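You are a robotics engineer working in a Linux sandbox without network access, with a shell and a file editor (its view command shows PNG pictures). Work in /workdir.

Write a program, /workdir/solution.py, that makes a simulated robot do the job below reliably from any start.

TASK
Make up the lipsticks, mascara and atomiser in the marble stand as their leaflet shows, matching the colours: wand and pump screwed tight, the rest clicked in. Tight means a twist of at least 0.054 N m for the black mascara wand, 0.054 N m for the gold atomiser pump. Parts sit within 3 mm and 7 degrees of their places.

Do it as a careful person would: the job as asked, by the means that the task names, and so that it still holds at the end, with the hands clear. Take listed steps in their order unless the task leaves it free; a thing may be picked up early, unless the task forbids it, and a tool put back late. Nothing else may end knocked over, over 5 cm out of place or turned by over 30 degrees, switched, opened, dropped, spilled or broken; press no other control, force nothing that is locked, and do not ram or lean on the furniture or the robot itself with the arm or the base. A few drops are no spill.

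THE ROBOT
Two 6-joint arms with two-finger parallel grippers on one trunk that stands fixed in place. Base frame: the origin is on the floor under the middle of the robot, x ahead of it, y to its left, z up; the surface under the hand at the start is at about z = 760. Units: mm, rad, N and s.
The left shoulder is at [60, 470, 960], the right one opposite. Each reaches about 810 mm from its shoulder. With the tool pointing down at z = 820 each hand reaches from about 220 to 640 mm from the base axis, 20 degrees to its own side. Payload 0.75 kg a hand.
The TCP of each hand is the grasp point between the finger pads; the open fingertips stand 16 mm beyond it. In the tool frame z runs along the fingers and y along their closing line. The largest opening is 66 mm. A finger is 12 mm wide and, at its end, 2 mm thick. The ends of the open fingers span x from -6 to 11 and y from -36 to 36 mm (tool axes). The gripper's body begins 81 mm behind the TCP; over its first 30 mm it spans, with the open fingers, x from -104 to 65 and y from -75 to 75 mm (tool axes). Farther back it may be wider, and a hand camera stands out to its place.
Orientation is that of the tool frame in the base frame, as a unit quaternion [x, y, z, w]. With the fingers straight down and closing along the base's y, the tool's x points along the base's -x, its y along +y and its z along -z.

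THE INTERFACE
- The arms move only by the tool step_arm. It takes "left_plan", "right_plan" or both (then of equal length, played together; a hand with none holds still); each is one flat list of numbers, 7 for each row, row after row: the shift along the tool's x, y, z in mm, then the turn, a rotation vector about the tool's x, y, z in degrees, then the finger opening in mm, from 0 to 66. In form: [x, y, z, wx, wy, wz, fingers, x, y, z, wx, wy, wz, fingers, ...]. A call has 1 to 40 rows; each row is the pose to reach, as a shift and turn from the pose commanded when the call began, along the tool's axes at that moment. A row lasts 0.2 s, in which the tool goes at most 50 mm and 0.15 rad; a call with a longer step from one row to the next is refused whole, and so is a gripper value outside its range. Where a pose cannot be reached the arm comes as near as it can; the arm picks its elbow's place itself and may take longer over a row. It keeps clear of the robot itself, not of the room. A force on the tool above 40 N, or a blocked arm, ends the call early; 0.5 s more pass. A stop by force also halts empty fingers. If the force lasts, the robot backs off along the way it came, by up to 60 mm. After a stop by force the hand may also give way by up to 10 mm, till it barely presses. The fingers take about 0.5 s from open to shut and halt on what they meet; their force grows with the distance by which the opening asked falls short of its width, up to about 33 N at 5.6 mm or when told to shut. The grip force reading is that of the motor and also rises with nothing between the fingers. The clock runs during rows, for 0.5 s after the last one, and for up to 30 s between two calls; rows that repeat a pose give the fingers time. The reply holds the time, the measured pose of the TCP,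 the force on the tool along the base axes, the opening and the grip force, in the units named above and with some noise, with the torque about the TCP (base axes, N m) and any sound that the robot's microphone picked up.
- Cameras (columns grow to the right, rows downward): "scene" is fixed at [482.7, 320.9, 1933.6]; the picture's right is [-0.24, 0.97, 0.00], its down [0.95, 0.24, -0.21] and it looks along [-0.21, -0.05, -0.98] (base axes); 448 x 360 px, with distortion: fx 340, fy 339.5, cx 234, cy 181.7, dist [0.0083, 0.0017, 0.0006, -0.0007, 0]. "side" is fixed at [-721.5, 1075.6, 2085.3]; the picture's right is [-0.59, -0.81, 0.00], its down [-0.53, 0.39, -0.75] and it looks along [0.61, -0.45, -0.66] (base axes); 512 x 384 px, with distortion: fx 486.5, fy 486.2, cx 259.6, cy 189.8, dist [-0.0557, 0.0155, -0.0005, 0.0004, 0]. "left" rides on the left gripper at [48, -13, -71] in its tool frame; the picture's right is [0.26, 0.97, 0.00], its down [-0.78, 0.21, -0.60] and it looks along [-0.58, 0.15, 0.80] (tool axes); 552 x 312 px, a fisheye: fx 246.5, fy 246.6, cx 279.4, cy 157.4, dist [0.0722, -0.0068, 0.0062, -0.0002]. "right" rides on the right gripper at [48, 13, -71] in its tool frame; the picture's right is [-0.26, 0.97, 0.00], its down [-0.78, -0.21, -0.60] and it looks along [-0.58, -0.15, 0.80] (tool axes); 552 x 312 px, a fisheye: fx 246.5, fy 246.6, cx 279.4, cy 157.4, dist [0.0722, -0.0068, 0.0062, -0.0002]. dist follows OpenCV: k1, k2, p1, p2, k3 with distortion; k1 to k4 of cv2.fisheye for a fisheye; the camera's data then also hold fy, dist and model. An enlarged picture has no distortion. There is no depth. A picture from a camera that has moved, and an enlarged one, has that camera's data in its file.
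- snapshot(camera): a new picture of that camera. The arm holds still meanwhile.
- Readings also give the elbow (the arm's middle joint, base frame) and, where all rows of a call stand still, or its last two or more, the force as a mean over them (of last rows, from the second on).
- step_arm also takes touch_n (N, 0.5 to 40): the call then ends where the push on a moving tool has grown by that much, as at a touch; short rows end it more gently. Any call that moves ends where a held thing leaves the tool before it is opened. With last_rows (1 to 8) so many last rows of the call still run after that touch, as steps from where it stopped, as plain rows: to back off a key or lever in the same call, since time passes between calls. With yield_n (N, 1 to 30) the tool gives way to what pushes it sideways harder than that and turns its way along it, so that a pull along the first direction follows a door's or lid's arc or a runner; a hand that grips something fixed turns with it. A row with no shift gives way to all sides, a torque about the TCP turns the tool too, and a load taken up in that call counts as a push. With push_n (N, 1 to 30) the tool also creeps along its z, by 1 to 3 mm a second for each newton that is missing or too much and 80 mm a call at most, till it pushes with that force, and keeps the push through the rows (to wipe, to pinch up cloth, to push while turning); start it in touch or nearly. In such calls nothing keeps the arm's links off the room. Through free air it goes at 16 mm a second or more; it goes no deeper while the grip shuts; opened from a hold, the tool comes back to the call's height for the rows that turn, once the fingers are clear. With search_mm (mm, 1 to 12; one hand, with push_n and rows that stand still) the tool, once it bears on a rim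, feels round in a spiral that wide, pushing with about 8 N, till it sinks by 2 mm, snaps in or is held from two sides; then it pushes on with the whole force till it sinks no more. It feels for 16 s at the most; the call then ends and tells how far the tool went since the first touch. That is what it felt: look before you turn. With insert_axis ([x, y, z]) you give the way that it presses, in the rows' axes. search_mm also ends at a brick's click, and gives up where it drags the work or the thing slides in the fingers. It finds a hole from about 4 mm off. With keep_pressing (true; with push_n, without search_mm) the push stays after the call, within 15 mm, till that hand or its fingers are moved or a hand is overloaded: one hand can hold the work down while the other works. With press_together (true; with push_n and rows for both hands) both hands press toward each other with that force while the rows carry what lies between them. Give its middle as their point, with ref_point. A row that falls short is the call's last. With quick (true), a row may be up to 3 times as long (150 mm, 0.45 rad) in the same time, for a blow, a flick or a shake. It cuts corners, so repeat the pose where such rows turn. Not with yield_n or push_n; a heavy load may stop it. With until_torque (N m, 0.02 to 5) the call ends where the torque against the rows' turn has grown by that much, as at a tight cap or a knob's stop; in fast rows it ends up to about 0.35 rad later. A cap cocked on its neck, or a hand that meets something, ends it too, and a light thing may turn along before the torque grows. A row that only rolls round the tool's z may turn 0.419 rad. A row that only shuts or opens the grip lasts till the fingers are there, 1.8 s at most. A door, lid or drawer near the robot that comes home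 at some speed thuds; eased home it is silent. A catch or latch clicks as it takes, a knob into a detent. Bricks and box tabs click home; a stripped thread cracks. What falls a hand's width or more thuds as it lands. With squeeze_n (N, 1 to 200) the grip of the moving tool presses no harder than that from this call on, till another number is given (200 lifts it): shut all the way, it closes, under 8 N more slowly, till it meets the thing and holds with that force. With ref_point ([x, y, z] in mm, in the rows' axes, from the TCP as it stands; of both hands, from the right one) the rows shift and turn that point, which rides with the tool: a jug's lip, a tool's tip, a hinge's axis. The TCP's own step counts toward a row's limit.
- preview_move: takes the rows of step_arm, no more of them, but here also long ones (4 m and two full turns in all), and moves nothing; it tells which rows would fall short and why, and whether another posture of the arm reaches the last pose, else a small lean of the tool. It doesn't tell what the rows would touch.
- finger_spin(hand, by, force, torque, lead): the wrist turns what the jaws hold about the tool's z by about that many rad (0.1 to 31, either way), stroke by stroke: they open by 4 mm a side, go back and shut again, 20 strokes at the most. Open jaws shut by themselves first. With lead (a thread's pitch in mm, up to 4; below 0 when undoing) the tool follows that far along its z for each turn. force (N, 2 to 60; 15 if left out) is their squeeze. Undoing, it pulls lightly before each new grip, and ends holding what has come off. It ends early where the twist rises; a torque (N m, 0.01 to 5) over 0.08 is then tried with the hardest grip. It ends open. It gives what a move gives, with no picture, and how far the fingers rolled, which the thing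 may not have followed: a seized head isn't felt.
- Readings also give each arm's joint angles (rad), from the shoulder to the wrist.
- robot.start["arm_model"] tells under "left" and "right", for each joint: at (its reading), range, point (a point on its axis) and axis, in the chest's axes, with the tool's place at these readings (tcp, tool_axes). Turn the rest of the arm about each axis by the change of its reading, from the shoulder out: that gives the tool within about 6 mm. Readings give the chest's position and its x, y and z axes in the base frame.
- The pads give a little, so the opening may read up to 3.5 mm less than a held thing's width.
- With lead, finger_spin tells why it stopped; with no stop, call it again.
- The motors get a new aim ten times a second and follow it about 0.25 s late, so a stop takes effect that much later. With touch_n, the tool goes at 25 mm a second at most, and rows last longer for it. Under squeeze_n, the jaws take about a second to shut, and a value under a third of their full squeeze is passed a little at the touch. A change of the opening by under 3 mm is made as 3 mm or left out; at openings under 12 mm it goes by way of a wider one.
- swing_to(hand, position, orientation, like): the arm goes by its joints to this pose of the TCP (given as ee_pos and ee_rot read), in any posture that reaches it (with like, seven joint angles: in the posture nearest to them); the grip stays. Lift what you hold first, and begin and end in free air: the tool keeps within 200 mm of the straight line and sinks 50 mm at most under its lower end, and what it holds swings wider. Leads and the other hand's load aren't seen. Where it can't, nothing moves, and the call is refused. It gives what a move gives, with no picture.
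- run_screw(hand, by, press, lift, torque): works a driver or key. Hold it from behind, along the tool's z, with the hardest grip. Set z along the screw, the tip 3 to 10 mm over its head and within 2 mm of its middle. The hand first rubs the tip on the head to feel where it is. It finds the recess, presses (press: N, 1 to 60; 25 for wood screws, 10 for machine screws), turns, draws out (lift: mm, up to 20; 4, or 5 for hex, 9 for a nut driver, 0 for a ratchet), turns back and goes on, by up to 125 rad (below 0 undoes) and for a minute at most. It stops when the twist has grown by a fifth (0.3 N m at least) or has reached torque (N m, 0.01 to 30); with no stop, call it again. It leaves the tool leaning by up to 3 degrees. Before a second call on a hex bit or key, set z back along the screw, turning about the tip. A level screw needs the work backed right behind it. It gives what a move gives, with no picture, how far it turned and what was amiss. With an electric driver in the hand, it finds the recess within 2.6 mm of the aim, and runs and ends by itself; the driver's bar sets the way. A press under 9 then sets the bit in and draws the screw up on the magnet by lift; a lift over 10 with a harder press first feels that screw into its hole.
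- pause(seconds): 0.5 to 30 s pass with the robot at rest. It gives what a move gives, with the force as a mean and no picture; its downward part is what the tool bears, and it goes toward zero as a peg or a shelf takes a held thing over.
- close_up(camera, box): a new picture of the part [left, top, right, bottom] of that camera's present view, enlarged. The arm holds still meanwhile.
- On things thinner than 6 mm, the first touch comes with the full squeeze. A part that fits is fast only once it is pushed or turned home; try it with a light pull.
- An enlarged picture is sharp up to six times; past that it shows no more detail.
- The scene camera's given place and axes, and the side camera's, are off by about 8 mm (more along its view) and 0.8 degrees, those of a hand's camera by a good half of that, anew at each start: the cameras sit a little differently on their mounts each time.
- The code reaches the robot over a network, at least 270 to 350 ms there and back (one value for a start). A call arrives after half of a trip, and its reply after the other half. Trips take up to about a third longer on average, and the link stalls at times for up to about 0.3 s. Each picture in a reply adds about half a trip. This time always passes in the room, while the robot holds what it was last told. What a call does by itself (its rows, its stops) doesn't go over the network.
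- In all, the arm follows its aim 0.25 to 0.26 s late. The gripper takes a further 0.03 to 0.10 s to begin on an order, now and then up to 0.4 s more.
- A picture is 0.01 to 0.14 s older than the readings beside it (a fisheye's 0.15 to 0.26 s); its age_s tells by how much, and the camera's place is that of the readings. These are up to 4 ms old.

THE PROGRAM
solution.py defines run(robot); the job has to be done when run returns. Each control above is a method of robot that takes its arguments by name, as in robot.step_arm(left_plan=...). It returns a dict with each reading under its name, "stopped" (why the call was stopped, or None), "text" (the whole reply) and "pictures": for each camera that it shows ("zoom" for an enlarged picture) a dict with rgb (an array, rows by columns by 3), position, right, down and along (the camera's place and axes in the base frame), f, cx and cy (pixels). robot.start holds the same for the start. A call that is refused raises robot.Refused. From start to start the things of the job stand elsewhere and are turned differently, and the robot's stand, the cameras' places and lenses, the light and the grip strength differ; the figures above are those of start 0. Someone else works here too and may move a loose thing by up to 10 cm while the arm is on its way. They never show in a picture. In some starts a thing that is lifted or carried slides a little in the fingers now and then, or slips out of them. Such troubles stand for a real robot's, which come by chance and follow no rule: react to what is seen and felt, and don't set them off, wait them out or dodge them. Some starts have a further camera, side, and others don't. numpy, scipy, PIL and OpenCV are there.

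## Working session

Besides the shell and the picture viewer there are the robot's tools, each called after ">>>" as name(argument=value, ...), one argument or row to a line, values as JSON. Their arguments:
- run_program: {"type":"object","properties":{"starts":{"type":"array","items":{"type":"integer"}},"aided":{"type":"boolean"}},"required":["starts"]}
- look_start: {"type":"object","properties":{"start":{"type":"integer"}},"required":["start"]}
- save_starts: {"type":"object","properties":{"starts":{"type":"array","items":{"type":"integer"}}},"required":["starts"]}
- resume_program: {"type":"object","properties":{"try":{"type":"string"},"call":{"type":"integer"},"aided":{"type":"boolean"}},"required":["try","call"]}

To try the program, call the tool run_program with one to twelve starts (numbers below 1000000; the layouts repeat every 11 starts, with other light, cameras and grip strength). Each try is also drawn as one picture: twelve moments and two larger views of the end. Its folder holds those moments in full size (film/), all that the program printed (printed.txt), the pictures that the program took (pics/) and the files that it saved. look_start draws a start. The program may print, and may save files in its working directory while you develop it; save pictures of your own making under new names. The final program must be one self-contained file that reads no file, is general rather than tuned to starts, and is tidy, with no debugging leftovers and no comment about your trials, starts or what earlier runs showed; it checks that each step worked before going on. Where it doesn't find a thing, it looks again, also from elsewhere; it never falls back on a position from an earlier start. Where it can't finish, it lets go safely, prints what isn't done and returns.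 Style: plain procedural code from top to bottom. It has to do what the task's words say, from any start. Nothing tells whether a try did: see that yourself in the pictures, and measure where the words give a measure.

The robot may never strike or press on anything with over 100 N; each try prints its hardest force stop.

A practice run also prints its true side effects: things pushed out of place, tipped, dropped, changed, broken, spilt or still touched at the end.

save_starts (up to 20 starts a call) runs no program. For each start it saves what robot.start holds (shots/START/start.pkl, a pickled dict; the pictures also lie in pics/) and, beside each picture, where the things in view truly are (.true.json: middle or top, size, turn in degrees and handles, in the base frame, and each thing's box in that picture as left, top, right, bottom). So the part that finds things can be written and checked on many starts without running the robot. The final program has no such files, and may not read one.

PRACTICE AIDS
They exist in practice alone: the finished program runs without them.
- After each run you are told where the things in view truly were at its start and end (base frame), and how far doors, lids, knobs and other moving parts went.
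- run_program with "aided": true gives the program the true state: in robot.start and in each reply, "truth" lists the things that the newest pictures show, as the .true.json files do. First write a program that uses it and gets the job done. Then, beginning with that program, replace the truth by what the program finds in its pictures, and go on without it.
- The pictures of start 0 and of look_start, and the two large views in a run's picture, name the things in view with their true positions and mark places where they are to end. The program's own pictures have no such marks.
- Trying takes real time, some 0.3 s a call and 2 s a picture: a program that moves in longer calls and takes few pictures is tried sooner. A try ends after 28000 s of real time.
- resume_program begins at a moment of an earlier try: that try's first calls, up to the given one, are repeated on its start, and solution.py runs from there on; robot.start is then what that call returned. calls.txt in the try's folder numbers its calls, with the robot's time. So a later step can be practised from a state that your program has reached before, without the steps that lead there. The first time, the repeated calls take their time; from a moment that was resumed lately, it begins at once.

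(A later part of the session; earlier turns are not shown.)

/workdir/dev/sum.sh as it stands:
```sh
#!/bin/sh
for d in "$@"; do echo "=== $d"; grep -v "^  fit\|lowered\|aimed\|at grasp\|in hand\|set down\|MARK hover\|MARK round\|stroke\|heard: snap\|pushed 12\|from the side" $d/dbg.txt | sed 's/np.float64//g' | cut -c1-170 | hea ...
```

>>> run_program(
  starts=[39,42,44,45,46,47,48,49,50,51,52,54],
  aided=true,
)

```text
start 39: the program ran to its end; ended at 1654 s after 930 calls; force stops 0; side effects: none; picture: runs/037_start39/film.png
truly, at the start (base frame, mm): marble stand middle [485.0, 178.0, 777.0], turned -108.0 degrees; red lipstick case middle [342.0, -108.0, 784.0], turned -104.0 degrees; purple lipstick case middle [483.0, -23.0, 784.0], turned -104.0 degrees; black mascara barrel middle [469.0, -79.0, 795.0], turned -104.0 degrees; teal atomiser flask middle [385.0, -178.0, 796.0], turned -104.0 degrees; red lipstick refill middle [413.0, -65.0, 795.0], turned -104.0 degrees; purple lipstick refill middle [356.0, -52.0, 795.0], turned -104.0 degrees; red lipstick cover middle [370.0, 5.0, 786.0], turned -104.0 degrees; purple lipstick cover middle [426.0, -9.0, 786.0], turned -104.0 degrees; white mascara neck middle [329.0, -164.0, 775.0], turned -104.0 degrees; black mascara wand middle [455.0, -136.0, 825.0], turned -104.0 degrees; gold atomiser pump middle [441.0, -192.0, 820.0], turned -104.0 degrees; teal atomiser cover middle [399.0, -122.0, 776.0], turned -104.0 degrees; refill block middle [408.0, -94.0, 794.0], turned -104.0 degrees; eye pencil middle [719.0, 82.0, 835.0], turned -89.0 degrees; slim lipstick cap middle [736.0, 157.0, 828.0], turned 170.0 degrees
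truly, at the end (base frame, mm): marble stand middle [485.0, 178.0, 777.0], turned -108.0 degrees; red lipstick case middle [513.0, 264.0, 791.0], turned -18.0 degrees; purple lipstick case middle [494.0, 207.0, 791.0], turned -108.0 degrees; black mascara barrel middle [475.0, 150.0, 802.0], turned -20.0 degrees; teal atomiser flask middle [457.0, 93.0, 803.0], turned -18.0 degrees; red lipstick refill middle [513.0, 264.0, 818.0], turned -49.0 degrees; purple lipstick refill middle [494.0, 207.0, 818.0], turned -51.0 degrees; red lipstick cover middle [513.0, 264.0, 832.0], turned -42.0 degrees; purple lipstick cover middle [494.0, 207.0, 832.0], turned -40.0 degrees; white mascara neck middle [475.0, 150.0, 834.0], turned -46.0 degrees; black mascara wand middle [475.0, 150.0, 829.0], turned -115.0 degrees; gold atomiser pump middle [457.0, 93.0, 817.0], turned -122.0 degrees; teal atomiser cover middle [457.0, 93.0, 850.0], turned -51.0 degrees; refill block middle [406.0, -94.0, 794.0], turned -104.0 degrees; lipstick cap middle [738.0, 206.0, 806.0], turned 174.0 degrees; lipstick cap middle [737.0, 181.0, 816.0], turned 172.0 degrees
not done: []

start 42: the program ran to its end; ended at 1780 s after 994 calls; force stops 0; side effects: none; picture: runs/037_start42/film.png
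truly, at the start (base frame, mm): marble stand middle [437.0, 180.0, 777.0], turned -117.0 degrees; red lipstick case middle [372.0, -129.0, 784.0], turned -78.0 degrees; purple lipstick case middle [461.0, 8.0, 784.0], turned -78.0 degrees; black mascara barrel middle [473.0, -48.0, 795.0], turned -78.0 degrees; teal atomiser flask middle [441.0, -174.0, 796.0], turned -78.0 degrees; red lipstick refill middle [417.0, -60.0, 795.0], turned -78.0 degrees; purple lipstick refill middle [360.0, -73.0, 795.0], turned -78.0 degrees; red lipstick cover middle [348.0, -16.0, 786.0], turned -78.0 degrees; purple lipstick cover middle [405.0, -4.0, 786.0], turned -78.0 degrees; white mascara neck middle [384.0, -186.0, 775.0], turned -78.0 degrees; black mascara wand middle [485.0, -105.0, 825.0], turned -78.0 degrees; gold atomiser pump middle [498.0, -162.0, 820.0], turned -78.0 degrees; teal atomiser cover middle [429.0, -117.0, 776.0], turned -78.0 degrees; refill block middle [425.0, -88.0, 794.0], turned -78.0 degrees; eye pencil middle [719.0, 82.0, 835.0], turned -89.0 degrees; slim lipstick cap middle [736.0, 157.0, 828.0], turned 170.0 degrees
truly, at the end (base frame, mm): marble stand middle [437.0, 179.0, 777.0], turned -117.0 degrees; red lipstick case middle [358.0, 58.0, 772.0], turned -78.0 degrees; purple lipstick case middle [450.0, 206.0, 791.0], turned -27.0 degrees; black mascara barrel middle [423.0, 153.0, 802.0], turned -28.0 degrees; teal atomiser flask middle [396.0, 99.0, 803.0], turned -28.0 degrees; red lipstick refill middle [415.0, -61.0, 795.0], turned -78.0 degrees; purple lipstick refill middle [450.0, 206.0, 818.0], turned -57.0 degrees; red lipstick cover middle [346.0, -17.0, 786.0], turned -78.0 degrees; purple lipstick cover middle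 [450.0, 206.0, 832.0], turned -20.0 degrees; black mascara wand middle [423.0, 153.0, 829.0], turned -104.0 degrees; gold atomiser pump middle [396.0, 99.0, 817.0], turned -76.0 degrees; teal atomiser cover middle [396.0, 99.0, 850.0], turned -28.0 degrees; refill block middle [423.0, -89.0, 794.0], turned -78.0 degrees; make-up set leaflet middle [477.0, 616.0, 893.0], turned -89.0 degrees; lipstick cap middle [738.0, 206.0, 806.0], turned 174.0 degrees; lipstick cap middle [737.0, 181.0, 816.0], turned 172.0 degrees
not done: ['red case', 'red refill', 'red cover']

start 44: the program ran to its end; ended at 1489 s after 859 calls; force stops 0; side effects: none; picture: runs/037_start44/film.png
truly, at the start (base frame, mm): marble stand middle [481.0, 190.0, 777.0], turned -119.0 degrees; red lipstick case middle [383.0, -138.0, 784.0], turned -71.0 degrees; purple lipstick case middle [455.0, 9.0, 784.0], turned -71.0 degrees; black mascara barrel middle [474.0, -46.0, 795.0], turned -71.0 degrees; teal atomiser flask middle [456.0, -174.0, 796.0], turned -71.0 degrees; red lipstick refill middle [419.0, -64.0, 795.0], turned -71.0 degrees; purple lipstick refill middle [364.0, -83.0, 795.0], turned -71.0 degrees; red lipstick cover middle [345.0, -28.0, 786.0], turned -71.0 degrees; purple lipstick cover middle [400.0, -9.0, 786.0], turned -71.0 degrees; white mascara neck middle [401.0, -193.0, 775.0], turned -71.0 degrees; black mascara wand middle [492.0, -100.0, 825.0], turned -71.0 degrees; gold atomiser pump middle [511.0, -155.0, 820.0], turned -71.0 degrees; teal atomiser cover middle [438.0, -119.0, 776.0], turned -71.0 degrees; refill block middle [430.0, -91.0, 794.0], turned -71.0 degrees; eye pencil middle [719.0, 82.0, 835.0], turned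 -89.0 degrees; slim lipstick cap middle [736.0, 157.0, 828.0], turned 170.0 degrees
truly, at the end (base frame, mm): marble stand middle [481.0, 190.0, 777.0], turned -119.0 degrees; red lipstick case middle [525.0, 269.0, 791.0], turned -29.0 degrees; purple lipstick case middle [496.0, 216.0, 791.0], turned -29.0 degrees; black mascara barrel middle [467.0, 164.0, 802.0], turned -32.0 degrees; teal atomiser flask middle [438.0, 111.0, 803.0], turned -29.0 degrees; red lipstick refill middle [525.0, 269.0, 818.0], turned -29.0 degrees; purple lipstick refill middle [496.0, 216.0, 818.0], turned -17.0 degrees; red lipstick cover middle [525.0, 269.0, 832.0], turned -29.0 degrees; purple lipstick cover middle [496.0, 216.0, 832.0], turned -29.0 degrees; white mascara neck middle [467.0, 164.0, 834.0], turned -32.0 degrees; black mascara wand middle [467.0, 164.0, 829.0], turned -95.0 degrees; gold atomiser pump middle [438.0, 111.0, 817.0], turned -84.0 degrees; teal atomiser cover middle [438.0, 111.0, 850.0], turned -62.0 degrees; refill block middle [429.0, -92.0, 794.0], turned -71.0 degrees; lipstick cap middle [738.0, 206.0, 806.0], turned 174.0 degrees; lipstick cap middle [737.0, 181.0, 816.0], turned 172.0 degrees
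not done: []

start 45: the program ran to its end; ended at 1666 s after 971 calls; force stops 0; side effects: none; picture: runs/037_start45/film.png
truly, at the start (base frame, mm): marble stand middle [422.0, 166.0, 777.0], turned -68.0 degrees; red lipstick case middle [354.0, -137.0, 784.0], turned -82.0 degrees; purple lipstick case middle [452.0, -6.0, 784.0], turned -82.0 degrees; black mascara barrel middle [460.0, -63.0, 795.0], turned -82.0 degrees; teal atomiser flask middle [419.0, -186.0, 796.0], turned -82.0 degrees; red lipstick refill middle [403.0, -71.0, 795.0], turned -82.0 degrees; purple lipstick refill middle [345.0, -79.0, 795.0], turned -82.0 degrees; red lipstick cover middle [337.0, -22.0, 786.0], turned -82.0 degrees; purple lipstick cover middle [395.0, -14.0, 786.0], turned -82.0 degrees; white mascara neck middle [362.0, -194.0, 775.0], turned -82.0 degrees; black mascara wand middle [468.0, -120.0, 825.0], turned -82.0 degrees; gold atomiser pump middle [477.0, -178.0, 820.0], turned -82.0 degrees; teal atomiser cover middle [411.0, -129.0, 776.0], turned -82.0 degrees; refill block middle [409.0, -100.0, 794.0], turned -82.0 degrees; eye pencil middle [719.0, 82.0, 835.0], turned -89.0 degrees; slim lipstick cap middle [736.0, 157.0, 828.0], turned 170.0 degrees
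truly, at the end (base frame, mm): marble stand middle [422.0, 166.0, 777.0], turned -68.0 degrees; red lipstick case middle [389.0, 250.0, 791.0], turned 22.0 degrees; purple lipstick case middle [411.0, 194.0, 791.0], turned 22.0 degrees; black mascara barrel middle [433.0, 138.0, 802.0], turned 19.0 degrees; teal atomiser flask middle [456.0, 83.0, 803.0], turned 20.0 degrees; red lipstick cover middle [389.0, 250.0, 832.0], turned -5.0 degrees; purple lipstick cover middle [411.0, 194.0, 832.0], turned -5.0 degrees; black mascara wand middle [433.0, 138.0, 829.0], turned -97.0 degrees; gold atomiser pump middle [456.0, 83.0, 817.0], turned -94.0 degrees; teal atomiser cover middle [456.0, 83.0, 850.0], turned -8.0 degrees; refill block middle [408.0, -100.0, 794.0], turned -82.0 degrees; make-up set leaflet middle [515.0, 574.0, 893.0], turned -91.0 degrees; lipstick cap middle [738.0, 206.0, 806.0], turned 174.0 degrees; lipstick cap middle [737.0, 181.0, 816.0], turned 172.0 degrees; slim lipstick cap middle [736.0, 157.0, 828.0], turned 170.0 degrees; lipstick cap middle [762.0, 203.0, 808.0], turned 169.0 degrees
not done: []

start 46: the program ran to its end; ended at 1739 s after 1013 calls; force stops 0; side effects: none; picture: runs/037_start46/film.png
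truly, at the start (base frame, mm): marble stand middle [462.0, 220.0, 777.0], turned -71.0 degrees; red lipstick case middle [368.0, -98.0, 784.0], turned -101.0 degrees; purple lipstick case middle [504.0, -7.0, 784.0], turned -101.0 degrees; black mascara barrel middle [493.0, -64.0, 795.0], turned -101.0 degrees; teal atomiser flask middle [413.0, -166.0, 796.0], turned -101.0 degrees; red lipstick refill middle [436.0, -53.0, 795.0], turned -101.0 degrees; purple lipstick refill middle [379.0, -41.0, 795.0], turned -101.0 degrees; red lipstick cover middle [390.0, 16.0, 786.0], turned -101.0 degrees; purple lipstick cover middle [447.0, 4.0, 786.0], turned -101.0 degrees; white mascara neck middle [357.0, -155.0, 775.0], turned -101.0 degrees; black mascara wand middle [482.0, -121.0, 825.0], turned -101.0 degrees; gold atomiser pump middle [470.0, -178.0, 820.0], turned -101.0 degrees; teal atomiser cover middle [425.0, -110.0, 776.0], turned -101.0 degrees; refill block middle [432.0, -81.0, 794.0], turned -101.0 degrees
truly, at the end (base frame, mm): marble stand middle [462.0, 220.0, 777.0], turned -71.0 degrees; red lipstick case middle [433.0, 305.0, 791.0], turned 19.0 degrees; purple lipstick case middle [452.0, 248.0, 791.0], turned -72.0 degrees; black mascara barrel middle [471.0, 191.0, 802.0], turned 15.0 degrees; teal atomiser flask middle [490.0, 134.0, 803.0], turned 18.0 degrees; red lipstick refill middle [433.0, 305.0, 818.0], turned -13.0 degrees; purple lipstick refill middle [452.0, 248.0, 818.0], turned 104.0 degrees; red lipstick cover middle [433.0, 305.0, 832.0], turned -6.0 degrees; purple lipstick cover middle [452.0, 248.0, 832.0], turned -45.0 degrees; black mascara wand middle [471.0, 191.0, 829.0], turned -87.0 degrees; gold atomiser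 pump middle [490.0, 134.0, 817.0], turned -111.0 degrees; teal atomiser cover middle [490.0, 134.0, 850.0], turned -11.0 degrees; refill block middle [430.0, -84.0, 794.0], turned -100.0 degrees; make-up set leaflet middle [465.0, 659.0, 893.0], turned -100.0 degrees; lipstick cap middle [738.0, 206.0, 806.0], turned 174.0 degrees; lipstick cap middle [737.0, 181.0, 816.0], turned 172.0 degrees
not done: []

start 47: the program ran to its end; ended at 1673 s after 979 calls; force stops 0; side effects: none; picture: runs/037_start47/film.png
truly, at the start (base frame, mm): marble stand middle [465.0, 187.0, 777.0], turned -93.0 degrees; red lipstick case middle [366.0, -104.0, 784.0], turned -104.0 degrees; purple lipstick case middle [507.0, -20.0, 784.0], turned -104.0 degrees; black mascara barrel middle [492.0, -77.0, 795.0], turned -104.0 degrees; teal atomiser flask middle [408.0, -175.0, 796.0], turned -104.0 degrees; red lipstick refill middle [436.0, -62.0, 795.0], turned -104.0 degrees; purple lipstick refill middle [380.0, -48.0, 795.0], turned -104.0 degrees; red lipstick cover middle [394.0, 8.0, 786.0], turned -104.0 degrees; purple lipstick cover middle [451.0, -6.0, 786.0], turned -104.0 degrees; white mascara neck middle [351.0, -160.0, 775.0], turned -104.0 degrees; black mascara wand middle [478.0, -133.0, 825.0], turned -104.0 degrees; gold atomiser pump middle [464.0, -189.0, 820.0], turned -104.0 degrees; teal atomiser cover middle [422.0, -119.0, 776.0], turned -104.0 degrees; refill block middle [431.0, -91.0, 794.0], turned -104.0 degrees; eye pencil middle [719.0, 82.0, 835.0], turned -89.0 degrees
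truly, at the end (base frame, mm): marble stand middle [465.0, 187.0, 777.0], turned -93.0 degrees; red lipstick case middle [469.0, 278.0, 791.0], turned -2.0 degrees; purple lipstick case middle [466.0, 218.0, 791.0], turned -93.0 degrees; black mascara barrel middle [464.0, 157.0, 802.0], turned -5.0 degrees; teal atomiser flask middle [461.0, 98.0, 803.0], turned -2.0 degrees; red lipstick refill middle [469.0, 278.0, 818.0], turned -35.0 degrees; purple lipstick refill middle [466.0, 218.0, 818.0], turned 127.0 degrees; red lipstick cover middle [469.0, 278.0, 832.0], turned -28.0 degrees; purple lipstick cover middle [466.0, 218.0, 832.0], turned -67.0 degrees; white mascara neck middle [464.0, 157.0, 834.0], turned -33.0 degrees; black mascara wand middle [464.0, 157.0, 829.0], turned -102.0 degrees; gold atomiser pump middle [461.0, 98.0, 817.0], turned -113.0 degrees; teal atomiser cover middle [461.0, 98.0, 850.0], turned -31.0 degrees; refill block middle [429.0, -92.0, 794.0], turned -104.0 degrees; make-up set leaflet middle [502.0, 612.0, 893.0], turned -82.0 degrees; lipstick cap middle [738.0, 206.0, 806.0], turned 174.0 degrees
not done: []

start 48: the program ran to its end; ended at 2175 s after 1229 calls; force stops 0; side effects: none; picture: runs/037_start48/film.png
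truly, at the start (base frame, mm): marble stand middle [458.0, 171.0, 777.0], turned -83.0 degrees; red lipstick case middle [317.0, -118.0, 784.0], turned -94.0 degrees; purple lipstick case middle [441.0, -11.0, 784.0], turned -94.0 degrees; black mascara barrel middle [437.0, -68.0, 795.0], turned -94.0 degrees; teal atomiser flask middle [371.0, -180.0, 796.0], turned -94.0 degrees; red lipstick refill middle [379.0, -64.0, 795.0], turned -94.0 degrees; purple lipstick refill middle [321.0, -60.0, 795.0], turned -94.0 degrees; red lipstick cover middle [325.0, -3.0, 786.0], turned -94.0 degrees; purple lipstick cover middle [383.0, -7.0, 786.0], turned -94.0 degrees; white mascara neck middle [313.0, -176.0, 775.0], turned -94.0 degrees; black mascara wand middle [433.0, -126.0, 825.0], turned -94.0 degrees; gold atomiser pump middle [429.0, -184.0, 820.0], turned -94.0 degrees; teal atomiser cover middle [375.0, -122.0, 776.0], turned -94.0 degrees; refill block middle [379.0, -93.0, 794.0], turned -94.0 degrees; eye pencil middle [719.0, 82.0, 835.0], turned -89.0 degrees; slim lipstick cap middle [736.0, 157.0, 828.0], turned 170.0 degrees
truly, at the end (base frame, mm): marble stand middle [458.0, 171.0, 777.0], turned -83.0 degrees; red lipstick case middle [447.0, 260.0, 791.0], turned 8.0 degrees; purple lipstick case middle [454.0, 200.0, 791.0], turned -83.0 degrees; black mascara barrel middle [462.0, 141.0, 802.0], turned 4.0 degrees; teal atomiser flask middle [356.0, 43.0, 774.0], turned -33.0 degrees; red lipstick refill middle [447.0, 260.0, 818.0], turned -24.0 degrees; purple lipstick refill middle [366.0, 63.0, 790.0], turned -78.0 degrees; red lipstick cover middle [447.0, 260.0, 832.0], turned 62.0 degrees; purple lipstick cover middle [404.0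, -17.0, 784.0], turned -109.0 degrees; white mascara neck middle [462.0, 141.0, 834.0], turned 68.0 degrees; black mascara wand middle [462.0, 141.0, 829.0], turned -93.0 degrees; gold atomiser pump middle [430.0, -185.0, 820.0], turned -94.0 degrees; teal atomiser cover middle [376.0, -124.0, 776.0], turned -94.0 degrees; refill block middle [381.0, -95.0, 794.0], turned -94.0 degrees; make-up set leaflet middle [476.0, 565.0, 893.0], turned -77.0 degrees; lipstick cap middle [738.0, 206.0, 806.0], turned 174.0 degrees
not done: ['flask', 'purple refill', 'purple cover', 'pump', 'teal cover']

start 49: the program ran to its end; ended at 1870 s after 1021 calls; force stops 0; side effects: none; picture: runs/037_start49/film.png
truly, at the start (base frame, mm): marble stand middle [474.0, 163.0, 777.0], turned -112.0 degrees; red lipstick case middle [361.0, -145.0, 784.0], turned -78.0 degrees; purple lipstick case middle [450.0, -7.0, 784.0], turned -78.0 degrees; black mascara barrel middle [463.0, -63.0, 795.0], turned -78.0 degrees; teal atomiser flask middle [430.0, -189.0, 796.0], turned -78.0 degrees; red lipstick refill middle [406.0, -76.0, 795.0], turned -78.0 degrees; purple lipstick refill middle [349.0, -88.0, 795.0], turned -78.0 degrees; red lipstick cover middle [337.0, -31.0, 786.0], turned -78.0 degrees; purple lipstick cover middle [394.0, -19.0, 786.0], turned -78.0 degrees; white mascara neck middle [374.0, -201.0, 775.0], turned -78.0 degrees; black mascara wand middle [475.0, -120.0, 825.0], turned -78.0 degrees; gold atomiser pump middle [487.0, -177.0, 820.0], turned -78.0 degrees; teal atomiser cover middle [418.0, -132.0, 776.0], turned -78.0 degrees; refill block middle [414.0, -104.0, 794.0], turned -78.0 degrees; eye pencil middle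 [719.0, 82.0, 835.0], turned -89.0 degrees; slim lipstick cap middle [736.0, 157.0, 828.0], turned 170.0 degrees
truly, at the end (base frame, mm): marble stand middle [474.0, 163.0, 777.0], turned -112.0 degrees; red lipstick case middle [508.0, 246.0, 791.0], turned -22.0 degrees; purple lipstick case middle [486.0, 191.0, 791.0], turned -22.0 degrees; black mascara barrel middle [463.0, 135.0, 802.0], turned -25.0 degrees; teal atomiser flask middle [357.0, 15.0, 782.0], turned -78.0 degrees; red lipstick refill middle [508.0, 246.0, 818.0], turned -51.0 degrees; purple lipstick refill middle [486.0, 191.0, 818.0], turned -52.0 degrees; red lipstick cover middle [508.0, 246.0, 832.0], turned -48.0 degrees; purple lipstick cover middle [486.0, 191.0, 832.0], turned -22.0 degrees; white mascara neck middle [463.0, 135.0, 834.0], turned 2.0 degrees; black mascara wand middle [463.0, 135.0, 829.0], turned -93.0 degrees; gold atomiser pump middle [486.0, -177.0, 820.0], turned -78.0 degrees; teal atomiser cover middle [417.0, -133.0, 776.0], turned -78.0 degrees; refill block middle [412.0, -104.0, 794.0], turned -78.0 degrees; make-up set leaflet middle [528.0, 571.0, 893.0], turned -85.0 degrees; lipstick cap middle [738.0, 206.0, 806.0], turned 174.0 degrees
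not done: ['flask', 'pump', 'teal cover']

start 50: the program ran to its end; ended at 1690 s after 959 calls; force stops 0; side effects: none; picture: runs/037_start50/film.png
truly, at the start (base frame, mm): marble stand middle [485.0, 178.0, 777.0], turned -108.0 degrees; red lipstick case middle [342.0, -108.0, 784.0], turned -104.0 degrees; purple lipstick case middle [483.0, -23.0, 784.0], turned -104.0 degrees; black mascara barrel middle [469.0, -79.0, 795.0], turned -104.0 degrees; teal atomiser flask middle [385.0, -178.0, 796.0], turned -104.0 degrees; red lipstick refill middle [413.0, -65.0, 795.0], turned -104.0 degrees; purple lipstick refill middle [356.0, -52.0, 795.0], turned -104.0 degrees; red lipstick cover middle [370.0, 5.0, 786.0], turned -104.0 degrees; purple lipstick cover middle [426.0, -9.0, 786.0], turned -104.0 degrees; white mascara neck middle [329.0, -164.0, 775.0], turned -104.0 degrees; black mascara wand middle [455.0, -136.0, 825.0], turned -104.0 degrees; gold atomiser pump middle [441.0, -192.0, 820.0], turned -104.0 degrees; teal atomiser cover middle [399.0, -122.0, 776.0], turned -104.0 degrees; refill block middle [408.0, -94.0, 794.0], turned -104.0 degrees; eye pencil middle [719.0, 82.0, 835.0], turned -89.0 degrees; slim lipstick cap middle [736.0, 157.0, 828.0], turned 170.0 degrees
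truly, at the end (base frame, mm): marble stand middle [485.0, 178.0, 777.0], turned -108.0 degrees; red lipstick case middle [513.0, 264.0, 791.0], turned -18.0 degrees; purple lipstick case middle [494.0, 207.0, 791.0], turned -108.0 degrees; black mascara barrel middle [476.0, 150.0, 802.0], turned -21.0 degrees; teal atomiser flask middle [457.0, 93.0, 803.0], turned -18.0 degrees; red lipstick refill middle [513.0, 264.0, 818.0], turned -48.0 degrees; purple lipstick refill middle [494.0, 207.0, 818.0], turned -50.0 degrees; red lipstick cover middle [513.0, 264.0, 832.0], turned -44.0 degrees; purple lipstick cover middle [494.0, 207.0, 832.0], turned -174.0 degrees; white mascara neck middle [476.0, 150.0, 834.0], turned -48.0 degrees; black mascara wand middle [476.0, 150.0, 829.0], turned -118.0 degrees; gold atomiser pump middle [457.0, 93.0, 817.0], turned -120.0 degrees; teal atomiser cover middle [457.0, 93.0, 850.0], turned -43.0 degrees; refill block middle [406.0, -97.0, 794.0], turned -103.0 degrees; lipstick cap middle [738.0, 206.0, 806.0], turned 174.0 degrees; lipstick cap middle [737.0, 181.0, 816.0], turned 172.0 degrees
not done: []

start 51: the program ran to its end; ended at 1758 s after 981 calls; force stops 0; side effects: none; picture: runs/037_start51/film.png
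truly, at the start (base frame, mm): marble stand middle [475.0, 176.0, 777.0], turned -105.0 degrees; red lipstick case middle [326.0, -118.0, 784.0], turned -85.0 degrees; purple lipstick case middle [430.0, 9.0, 784.0], turned -85.0 degrees; black mascara barrel middle [436.0, -49.0, 795.0], turned -85.0 degrees; teal atomiser flask middle [389.0, -170.0, 796.0], turned -85.0 degrees; red lipstick refill middle [378.0, -55.0, 795.0], turned -85.0 degrees; purple lipstick refill middle [320.0, -60.0, 795.0], turned -85.0 degrees; red lipstick cover middle [315.0, -2.0, 786.0], turned -85.0 degrees; purple lipstick cover middle [372.0, 3.0, 786.0], turned -85.0 degrees; white mascara neck middle [331.0, -176.0, 775.0], turned -85.0 degrees; black mascara wand middle [441.0, -107.0, 825.0], turned -85.0 degrees; gold atomiser pump middle [447.0, -165.0, 820.0], turned -85.0 degrees; teal atomiser cover middle [383.0, -112.0, 776.0], turned -85.0 degrees; refill block middle [383.0, -83.0, 794.0], turned -85.0 degrees; eye pencil middle [719.0, 82.0, 835.0], turned -89.0 degrees
truly, at the end (base frame, mm): marble stand middle [475.0, 176.0, 777.0], turned -105.0 degrees; red lipstick case middle [498.0, 262.0, 791.0], turned -14.0 degrees; purple lipstick case middle [483.0, 205.0, 791.0], turned -105.0 degrees; black mascara barrel middle [467.0, 147.0, 802.0], turned -18.0 degrees; teal atomiser flask middle [452.0, 89.0, 803.0], turned -16.0 degrees; red lipstick refill middle [498.0, 262.0, 818.0], turned -43.0 degrees; purple lipstick refill middle [483.0, 205.0, 818.0], turned -43.0 degrees; red lipstick cover middle [498.0, 262.0, 832.0], turned -40.0 degrees; purple lipstick cover middle [483.0, 205.0, 832.0], turned 113.0 degrees; white mascara neck middle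 [467.0, 147.0, 834.0], turned -17.0 degrees; black mascara wand middle [467.0, 147.0, 829.0], turned -98.0 degrees; gold atomiser pump middle [452.0, 89.0, 817.0], turned -106.0 degrees; teal atomiser cover middle [452.0, 89.0, 850.0], turned -43.0 degrees; refill block middle [383.0, -84.0, 794.0], turned -84.0 degrees; make-up set leaflet middle [453.0, 598.0, 893.0], turned -107.0 degrees; lipstick cap middle [738.0, 206.0, 806.0], turned 174.0 degrees
not done: []

start 52: the program ran to its end; ended at 1714 s after 963 calls; force stops 0; side effects: none; picture: runs/037_start52/film.png
truly, at the start (base frame, mm): marble stand middle [482.0, 173.0, 777.0], turned -66.0 degrees; red lipstick case middle [347.0, -117.0, 784.0], turned -87.0 degrees; purple lipstick case middle [456.0, 5.0, 784.0], turned -87.0 degrees; black mascara barrel middle [460.0, -53.0, 795.0], turned -87.0 degrees; teal atomiser flask middle [408.0, -172.0, 796.0], turned -87.0 degrees; red lipstick refill middle [402.0, -56.0, 795.0], turned -87.0 degrees; purple lipstick refill middle [344.0, -59.0, 795.0], turned -87.0 degrees; red lipstick cover middle [340.0, -1.0, 786.0], turned -87.0 degrees; purple lipstick cover middle [398.0, 2.0, 786.0], turned -87.0 degrees; white mascara neck middle [350.0, -175.0, 775.0], turned -87.0 degrees; black mascara wand middle [463.0, -110.0, 825.0], turned -87.0 degrees; gold atomiser pump middle [466.0, -168.0, 820.0], turned -87.0 degrees; teal atomiser cover middle [405.0, -114.0, 776.0], turned -87.0 degrees; refill block middle [405.0, -85.0, 794.0], turned -87.0 degrees; eye pencil middle [719.0, 82.0, 835.0], turned -89.0 degrees; slim lipstick cap middle [736.0, 157.0, 828.0], turned 170.0 degrees
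truly, at the end (base frame, mm): marble stand middle [482.0, 173.0, 777.0], turned -66.0 degrees; red lipstick case middle [446.0, 255.0, 791.0], turned 24.0 degrees; purple lipstick case middle [470.0, 201.0, 791.0], turned 26.0 degrees; black mascara barrel middle [494.0, 146.0, 802.0], turned 21.0 degrees; teal atomiser flask middle [519.0, 91.0, 803.0], turned -66.0 degrees; red lipstick refill middle [446.0, 255.0, 818.0], turned -6.0 degrees; purple lipstick refill middle [470.0, 201.0, 818.0], turned -8.0 degrees; red lipstick cover middle [446.0, 255.0, 832.0], turned -2.0 degrees; purple lipstick cover middle [470.0, 201.0, 832.0], turned -3.0 degrees; white mascara neck middle [494.0, 146.0, 834.0], turned -3.0 degrees; black mascara wand middle [494.0, 146.0, 829.0], turned -109.0 degrees; gold atomiser pump middle [519.0, 91.0, 817.0], turned -106.0 degrees; teal atomiser cover middle [519.0, 91.0, 850.0], turned -4.0 degrees; refill block middle [405.0, -85.0, 794.0], turned -87.0 degrees; make-up set leaflet middle [486.0, 613.0, 893.0], turned -74.0 degrees; lipstick cap middle [738.0, 206.0, 806.0], turned 174.0 degrees
not done: []

start 54: the program ran to its end; ended at 1656 s after 963 calls; force stops 0; side effects: none; picture: runs/037_start54/film.png
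truly, at the start (base frame, mm): marble stand middle [437.0, 179.0, 777.0], turned -92.0 degrees; red lipstick case middle [350.0, -129.0, 784.0], turned -89.0 degrees; purple lipstick case middle [463.0, -10.0, 784.0], turned -89.0 degrees; black mascara barrel middle [465.0, -68.0, 795.0], turned -89.0 degrees; teal atomiser flask middle [410.0, -185.0, 796.0], turned -89.0 degrees; red lipstick refill middle [407.0, -69.0, 795.0], turned -89.0 degrees; purple lipstick refill middle [349.0, -71.0, 795.0], turned -89.0 degrees; red lipstick cover middle [347.0, -13.0, 786.0], turned -89.0 degrees; purple lipstick cover middle [405.0, -11.0, 786.0], turned -89.0 degrees; white mascara neck middle [352.0, -187.0, 775.0], turned -89.0 degrees; black mascara wand middle [466.0, -126.0, 825.0], turned -89.0 degrees; gold atomiser pump middle [468.0, -184.0, 820.0], turned -89.0 degrees; teal atomiser cover middle [408.0, -127.0, 776.0], turned -89.0 degrees; refill block middle [409.0, -98.0, 794.0], turned -89.0 degrees; eye pencil middle [719.0, 82.0, 835.0], turned -89.0 degrees; slim lipstick cap middle [736.0, 157.0, 828.0], turned 170.0 degrees
truly, at the end (base frame, mm): marble stand middle [437.0, 179.0, 777.0], turned -92.0 degrees; red lipstick case middle [440.0, 270.0, 791.0], turned -2.0 degrees; purple lipstick case middle [438.0, 210.0, 791.0], turned -92.0 degrees; black mascara barrel middle [436.0, 149.0, 802.0], turned -3.0 degrees; teal atomiser flask middle [434.0, 89.0, 803.0], turned -4.0 degrees; red lipstick cover middle [440.0, 270.0, 832.0], turned -23.0 degrees; purple lipstick cover middle [438.0, 210.0, 832.0], turned -25.0 degrees; black mascara wand middle [436.0, 149.0, 829.0], turned -81.0 degrees; gold atomiser pump middle [434.0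, 89.0, 817.0], turned -99.0 degrees; teal atomiser cover middle [434.0, 89.0, 850.0], turned -127.0 degrees; refill block middle [409.0, -98.0, 794.0], turned -89.0 degrees; make-up set leaflet middle [447.0, 613.0, 893.0], turned -81.0 degrees; lipstick cap middle [738.0, 206.0, 806.0], turned 174.0 degrees; lipstick cap middle [737.0, 181.0, 816.0], turned 172.0 degrees; slim lipstick cap middle [736.0, 157.0, 828.0], turned 170.0 degrees; lipstick cap middle [762.0, 203.0, 808.0], turned 169.0 degrees
not done: []
```

```bash
cd /workdir/runs; ls | tail -12; mkdir -p /workdir/logs; for d in 037_*; do cp $d/dbg.txt /workdir/logs/$d.txt; echo "=== $d"; grep "Trouble\|TOPPLE\|found\|pick up\|Not done\|Error\|confirm\|EVENT " $d/dbg.txt | sed 's/np.float64//g' | cut -c1-130 | head -24; done
```

```text
037_start39
037_start42
037_start44
037_start45
037_start46
037_start47
037_start48
037_start49
037_start50
037_start51
037_start52
037_start54
=== 037_start39
TOPPLE {'purple cover', 'red case'}
TOPPLED red case [373.53  84.23 760.  ] 10
Trouble: the red case is not where it was
  confirm table [[0.72], [0.76]]
found red case table [382.19  57.25 778.98] [-0.01  0.01  1.  ] [([380.0, 56.0, 779.0], 0)]
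TOPPLED purple cover [353.44  83.04 760.  ] 6
Trouble: the purple cover is not where it was
  confirm table [[0.84, 0.78], [0.76, 0.64]]
found purple cover table [399.   122.02 771.3 ] [-0.66  0.75  0.  ] [([396.0, 122.0, 771.0], 89)]
pick up purple cover left 90.0 1.0
pick up purple cover left 65.0 -0.91
=== 037_start42
TOPPLE {'red refill', 'red case'}
TOPPLED red case [354.14  52.48 760.  ] 152
Trouble: the red case is not where it was
  confirm table [[0.61, 0.51], [0.75, 0.74]]
found red case table [358.84  58.99 771.98] [-0.22  0.98 -0.  ] [([358.0, 58.0, 772.0], 90)]
Trouble: the red case lies out of reach
  confirm table [[0.6, 0.51], [0.77, 0.7]]
found red case table [358.63  58.97 772.  ] [-0.21  0.98 -0.  ] [([358.0, 58.0, 772.0], 90)]
Trouble: the red case lies out of reach
  confirm table [[0.59, 0.49], [0.67, 0.71]]
found red case table [358.71  58.87 772.  ] [-0.22  0.98 -0.  ] [([358.0, 58.0, 772.0], 90)]
Trouble: the red case lies out of reach
  confirm table [[0.63, 0.52], [0.67, 0.7]]
found red case table [358.86  58.82 771.98] [-0.22  0.98 -0.  ] [([358.0, 58.0, 772.0], 90)]
Trouble: the red case lies out of reach
  confirm table [[0.54, 0.47], [0.67, 0.73]]
found red case table [359.18  58.77 771.99] [-0.22  0.98 -0.  ] [([358.0, 58.0, 772.0], 90)]
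Trouble: the red case lies out of reach
  confirm table [[0.53, 0.46], [0.7, 0.73]]
found red case table [359.26  58.78 771.99] [-0.21  0.98 -0.  ] [([358.0, 58.0, 772.0], 90)]
Trouble: the red case lies out of reach
Trouble: the purple cover is not where it was
  confirm table [[0.93, 0.92], [0.76, 0.56]]
found purple cover table [267.44 -29.11 771.27] [ 0.03  1.   -0.  ] [([266.0, -29.0, 771.0], 89)]
=== 037_start44
EVENT block purple case call 74
  EVENT shift [ 26.32 -31.98   0.  ]
Trouble: the block is not where it was
EVENT slide flask call 220
EVENT table purple cover call 425
  EVENT shift [-42.27 -13.05   0.  ]
Trouble: the purple cover is not where it was
  confirm table [[0.91], [0.95]]
found purple cover table [340.49  51.87 781.38] [-0.01  0.01  1.  ] [([338.0, 52.0, 782.0], 0)]
EVENT stand neck call 515
  EVENT shift [  6.11 -49.8    0.  ]
Trouble: the stand is not where it was
EVENT slip right teal cover call 805
  EVENT dropped at [359.69  11.82 886.07]
Trouble: the teal cover has slipped out
  confirm table [[0.86], [0.86]]
found teal cover table [318.85 118.49 770.99] [-0.01 -0.    1.  ] [([318.0, 121.0, 771.0], 0)]
=== 037_start45
Trouble: the purple case is not where it was
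  confirm table [[0.71], [0.57]]
found purple case table [369.85 124.   778.95] [-0.01 -0.01  1.  ] [([360.0, 126.0, 779.0], 0)]
EVENT block red cover call 405
  EVENT shift [  8.55 -86.4    0.  ]
Trouble: the block is not where it was
EVENT table red cover call 440
  EVENT shift [-64.92  41.39   0.  ]
Trouble: the red cover is not where it was
  confirm table [[0.94], [0.92]]
found red cover table [340.7   48.07 781.39] [-0.01  0.01  1.  ] [([332.0, 50.0, 782.0], 0)]
EVENT slide red cover call 475
EVENT stand teal cover call 912
  EVENT shift [36.12 13.01  0.  ]
EVENT slip left teal cover call 912
  EVENT dropped at [345.19  51.26 887.05]
Trouble: the teal cover has slipped out
  confirm table [[0.89], [0.71]]
found teal cover table [344.92  50.57 771.  ] [-0.    0.01  1.  ] [([336.0, 53.0, 771.0], 0)]
=== 037_start46
EVENT slide red case call 56
EVENT table purple case call 95
  EVENT shift [63.69 37.76  0.  ]
Trouble: the purple case is not where it was
  confirm table [[0.41, 0.29], [0.43, 0.46]]
found purple case table [331.54  48.17 772.02] [ 0.38 -0.93  0.  ] [([323.0, 50.0, 779.0], 0)]
pick up purple case left 100.0 -0.98
Trouble: the purple case is not where it was
  confirm table [[0.69], [0.68]]
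found purple case table [327.03  47.73 778.97] [-0.    0.01  1.  ] [([323.0, 50.0, 779.0], 0)]
EVENT slip right purple refill call 398
  EVENT dropped at [356.33   1.8  881.61]
Trouble: the purple refill has slipped out
  confirm table [[0.61, 0.28], [0.62, 0.53]]
found purple refill table [306.57  21.33 767.9 ] [-0.94  0.35  0.  ] [([303.0, 23.0, 768.0], 90)]
pick up purple refill left 90.0 1.0
pick up purple refill right 55.0 -0.82
EVENT stand red cover call 545
  EVENT shift [  9.86 -32.39   0.  ]
Trouble: the stand is not where it was
EVENT block pump call 824
  EVENT shift [  5.41 -34.23   0.  ]
Trouble: the block is not where it was
=== 037_start47
EVENT stand purple case call 112
  EVENT shift [-36.43   7.8    0.  ]
Trouble: the stand is not where it was
EVENT table red refill call 320
  EVENT shift [-19.15  39.64   0.  ]
Trouble: the red refill is not where it was
  confirm table [[0.56], [0.66]]
found red refill table [331.85  53.06 790.01] [0. 0. 1.] [([331.0, 55.0, 790.0], 0)]
EVENT slip left purple refill call 414
  EVENT dropped at [400.87 133.6  885.76]
Trouble: the purple refill has slipped out
  confirm table [[0.56, 0.31], [0.54, 0.52]]
found purple refill table [391.54  81.54 767.88] [-0.15 -0.99 -0.  ] [([392.0, 85.0, 768.0], 90)]
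pick up purple refill right 65.0 -0.91
EVENT block neck call 619
  EVENT shift [-47.45  20.59   0.  ]
Trouble: the block is not where it was
EVENT slide wand call 698
=== 037_start48
EVENT stand purple case call 171
  EVENT shift [-78.26  -7.48   0.  ]
Trouble: the stand is not where it was
EVENT slip right flask call 268
  EVENT dropped at [310.84  36.4  876.11]
Trouble: the flask has slipped out
  confirm table [[0.25, 0.22], [0.19, 0.16]]
  confirm table [[0.19, 0.09], [0.19, 0.23]]
Trouble: the flask is nowhere to be seen
  confirm table [[0.35, 0.22], [0.33, 0.14]]
Trouble: the flask is nowhere to be seen
EVENT block red refill call 435
  EVENT shift [ 9.04 36.25  0.  ]
Trouble: the block is not where it was
EVENT table red refill call 472
  EVENT shift [-55.77   8.26   0.  ]
Trouble: the red refill is not where it was
  confirm table [[0.65], [0.48]]
found red refill table [370.64  59.24 789.99] [-0.    0.01  1.  ] [([370.0, 60.0, 790.0], 0)]
Trouble: the purple refill does not go in
Trouble: the purple refill does not go in
Trouble: the purple refill does not go in
Trouble: the purple refill does not go in
Trouble: the purple refill does not go in
=== 037_start49
Trouble: the red case is not where it was
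  confirm table [[0.65], [0.59]]
found red case table [364.23 107.2  778.96] [-0.    0.01  1.  ] [([364.0, 108.0, 779.0], 0)]
EVENT stand red case call 80
  EVENT shift [-57.63  45.87   0.  ]
Trouble: the stand is not where it was
EVENT slip left flask call 245
  EVENT dropped at [338.71  37.56 882.51]
Trouble: the flask has slipped out
  confirm table [[0.48, 0.32], [0.41, 0.41]]
found flask table [358.31   7.16 774.03] [ 0.18 -0.98  0.  ] [([359.0, 14.0, 783.0], 71)]
Trouble: the flask lies out of reach
  confirm table [[0.39, 0.18], [0.23, 0.3]]
  confirm table [[0.44, 0.33], [0.35, 0.5]]
found flask table [357.    13.14 773.97] [-0.21  0.98 -0.01] [([359.0, 14.0, 783.0], 71)]
pick up flask left 55.0 -0.82
Trouble: the flask is not where it was
  confirm table [[0.23, 0.22], [0.19, 0.15]]
  confirm table [[0.31, 0.23], [0.22, 0.48]]
found flask table [359.24  16.67 773.98] [-0.38  0.92 -0.  ] [([359.0, 14.0, 783.0], 71)]
pick up flask left 65.0 -0.91
Trouble: the flask is not where it was
  confirm table [[0.29, 0.14], [0.22, 0.19]]
  confirm table [[0.38, 0.25], [0.2, 0.23]]
=== 037_start50
Trouble: the red case is not where it was
  confirm table [[0.78], [0.71]]
found red case table [275.39 114.62 779.  ] [ 0. -0.  1.] [([272.0, 112.0, 779.0], 0)]
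EVENT table red cover call 412
  EVENT shift [-20.54 -27.78   0.  ]
Trouble: the red cover is not where it was
  confirm table [[0.96], [0.9]]
found red cover table [310.56  60.46 781.4 ] [-0.    0.01  1.  ] [([307.0, 59.0, 782.0], 0)]
EVENT slip right purple cover call 483
  EVENT dropped at [374.14  22.34 886.84]
Trouble: the purple cover has slipped out
  confirm table [[0.67, 0.75], [0.92, 0.93]]
found purple cover table [351.99  73.82 771.3 ] [0.61 0.79 0.01] [([349.0, 73.0, 771.0], 89)]
pick up purple cover left 65.0 -0.91
EVENT block wand call 627
  EVENT shift [-18.53  34.04   0.  ]
Trouble: the block is not where it was
EVENT stand wand call 660
  EVENT shift [-56.09  56.28   0.  ]
Trouble: the stand is not where it was
EVENT slide pump call 800
=== 037_start51
EVENT slide flask call 210
EVENT stand red refill call 264
  EVENT shift [-57.02  30.     0.  ]
Trouble: the stand is not where it was
EVENT slip left purple cover call 441
  EVENT dropped at [442.54 177.99 879.76]
Trouble: the purple cover has slipped out
  confirm table [[0.84, 0.92], [0.8, 0.6]]
found purple cover table [419.19 208.74 771.31] [-0.82  0.57 -0.  ] [([417.0, 210.0, 771.0], 89)]
pick up purple cover left 90.0 1.0
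pick up purple cover left 60.0 -0.87
Trouble: the neck is not where it was
  confirm table [[0.67], [0.61]]
found neck table [301.35  69.64 770.  ] [0. 0. 1.] [([300.0, 70.0, 770.0], 0)]
EVENT table neck call 587
  EVENT shift [46.67 67.95  0.  ]
Trouble: the neck is not where it was
  confirm table [[0.38, 0.38], [0.32, 0.28]]
  confirm table [[0.18, 0.29], [0.39, 0.27]]
  confirm table [[0.71], [0.58]]
found neck table [301.87  68.93 769.99] [0. 0. 1.] [([300.0, 70.0, 770.0], 0)]
EVENT block teal cover call 908
  EVENT shift [44.78 -1.67  0.  ]
Trouble: the block is not where it was
=== 037_start52
EVENT table barrel call 186
  EVENT shift [ 3.38 96.19  0.  ]
Trouble: the barrel is not where it was
  confirm table [[0.71], [0.74]]
found barrel table [300.43  61.34 790.  ] [0.   0.01 1.  ] [([300.0, 66.0, 790.0], 0)]
EVENT slide red cover call 438
EVENT block purple cover call 457
  EVENT shift [34.37 -3.16  0.  ]
Trouble: the block is not where it was
EVENT slip right neck call 537
  EVENT dropped at [333.07 -81.   882.09]
Trouble: the neck has slipped out
  confirm table [[0.18, 0.12], [0.19, 0.21]]
  confirm table [[0.71], [0.69]]
found neck table [332.77 -81.86 782.99] [-0.  0.  1.] [([334.0, -77.0, 783.0], 0)]
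EVENT stand teal cover call 924
  EVENT shift [  3.77 -34.87   0.  ]
Trouble: the stand is not where it was
=== 037_start54
EVENT block barrel call 132
  EVENT shift [ -9.08 -39.     0.  ]
Trouble: the block is not where it was
EVENT table barrel call 169
  EVENT shift [31.12  8.15  0.  ]
Trouble: the barrel is not where it was
  confirm table [[0.46, 0.41], [0.34, 0.32]]
found barrel table [301.3   51.42 769.79] [0.84 0.54 0.  ] [([325.0, 64.0, 790.0], 0)]
pick up barrel left 65.0 -0.91
Trouble: the barrel is not where it was
  confirm table [[0.65], [0.7]]
found barrel table [321.09  61.79 790.  ] [-0.  0.  1.] [([325.0, 64.0, 790.0], 0)]
EVENT stand flask call 288
  EVENT shift [-28.17 -30.86   0.  ]
Trouble: the stand is not where it was
EVENT slide red cover call 468
EVENT slip right teal cover call 853
  EVENT dropped at [321.97  55.2  883.14]
Trouble: the teal cover has slipped out
  confirm table [[0.74, 0.81], [0.65, 0.51]]
found teal cover table [335.48  65.73 770.28] [0.55 0.84 0.  ] [([340.0, 68.0, 770.0], 88)]
pick up teal cover left 90.0 1.0
pick up teal cover right 55.0 -0.82
```

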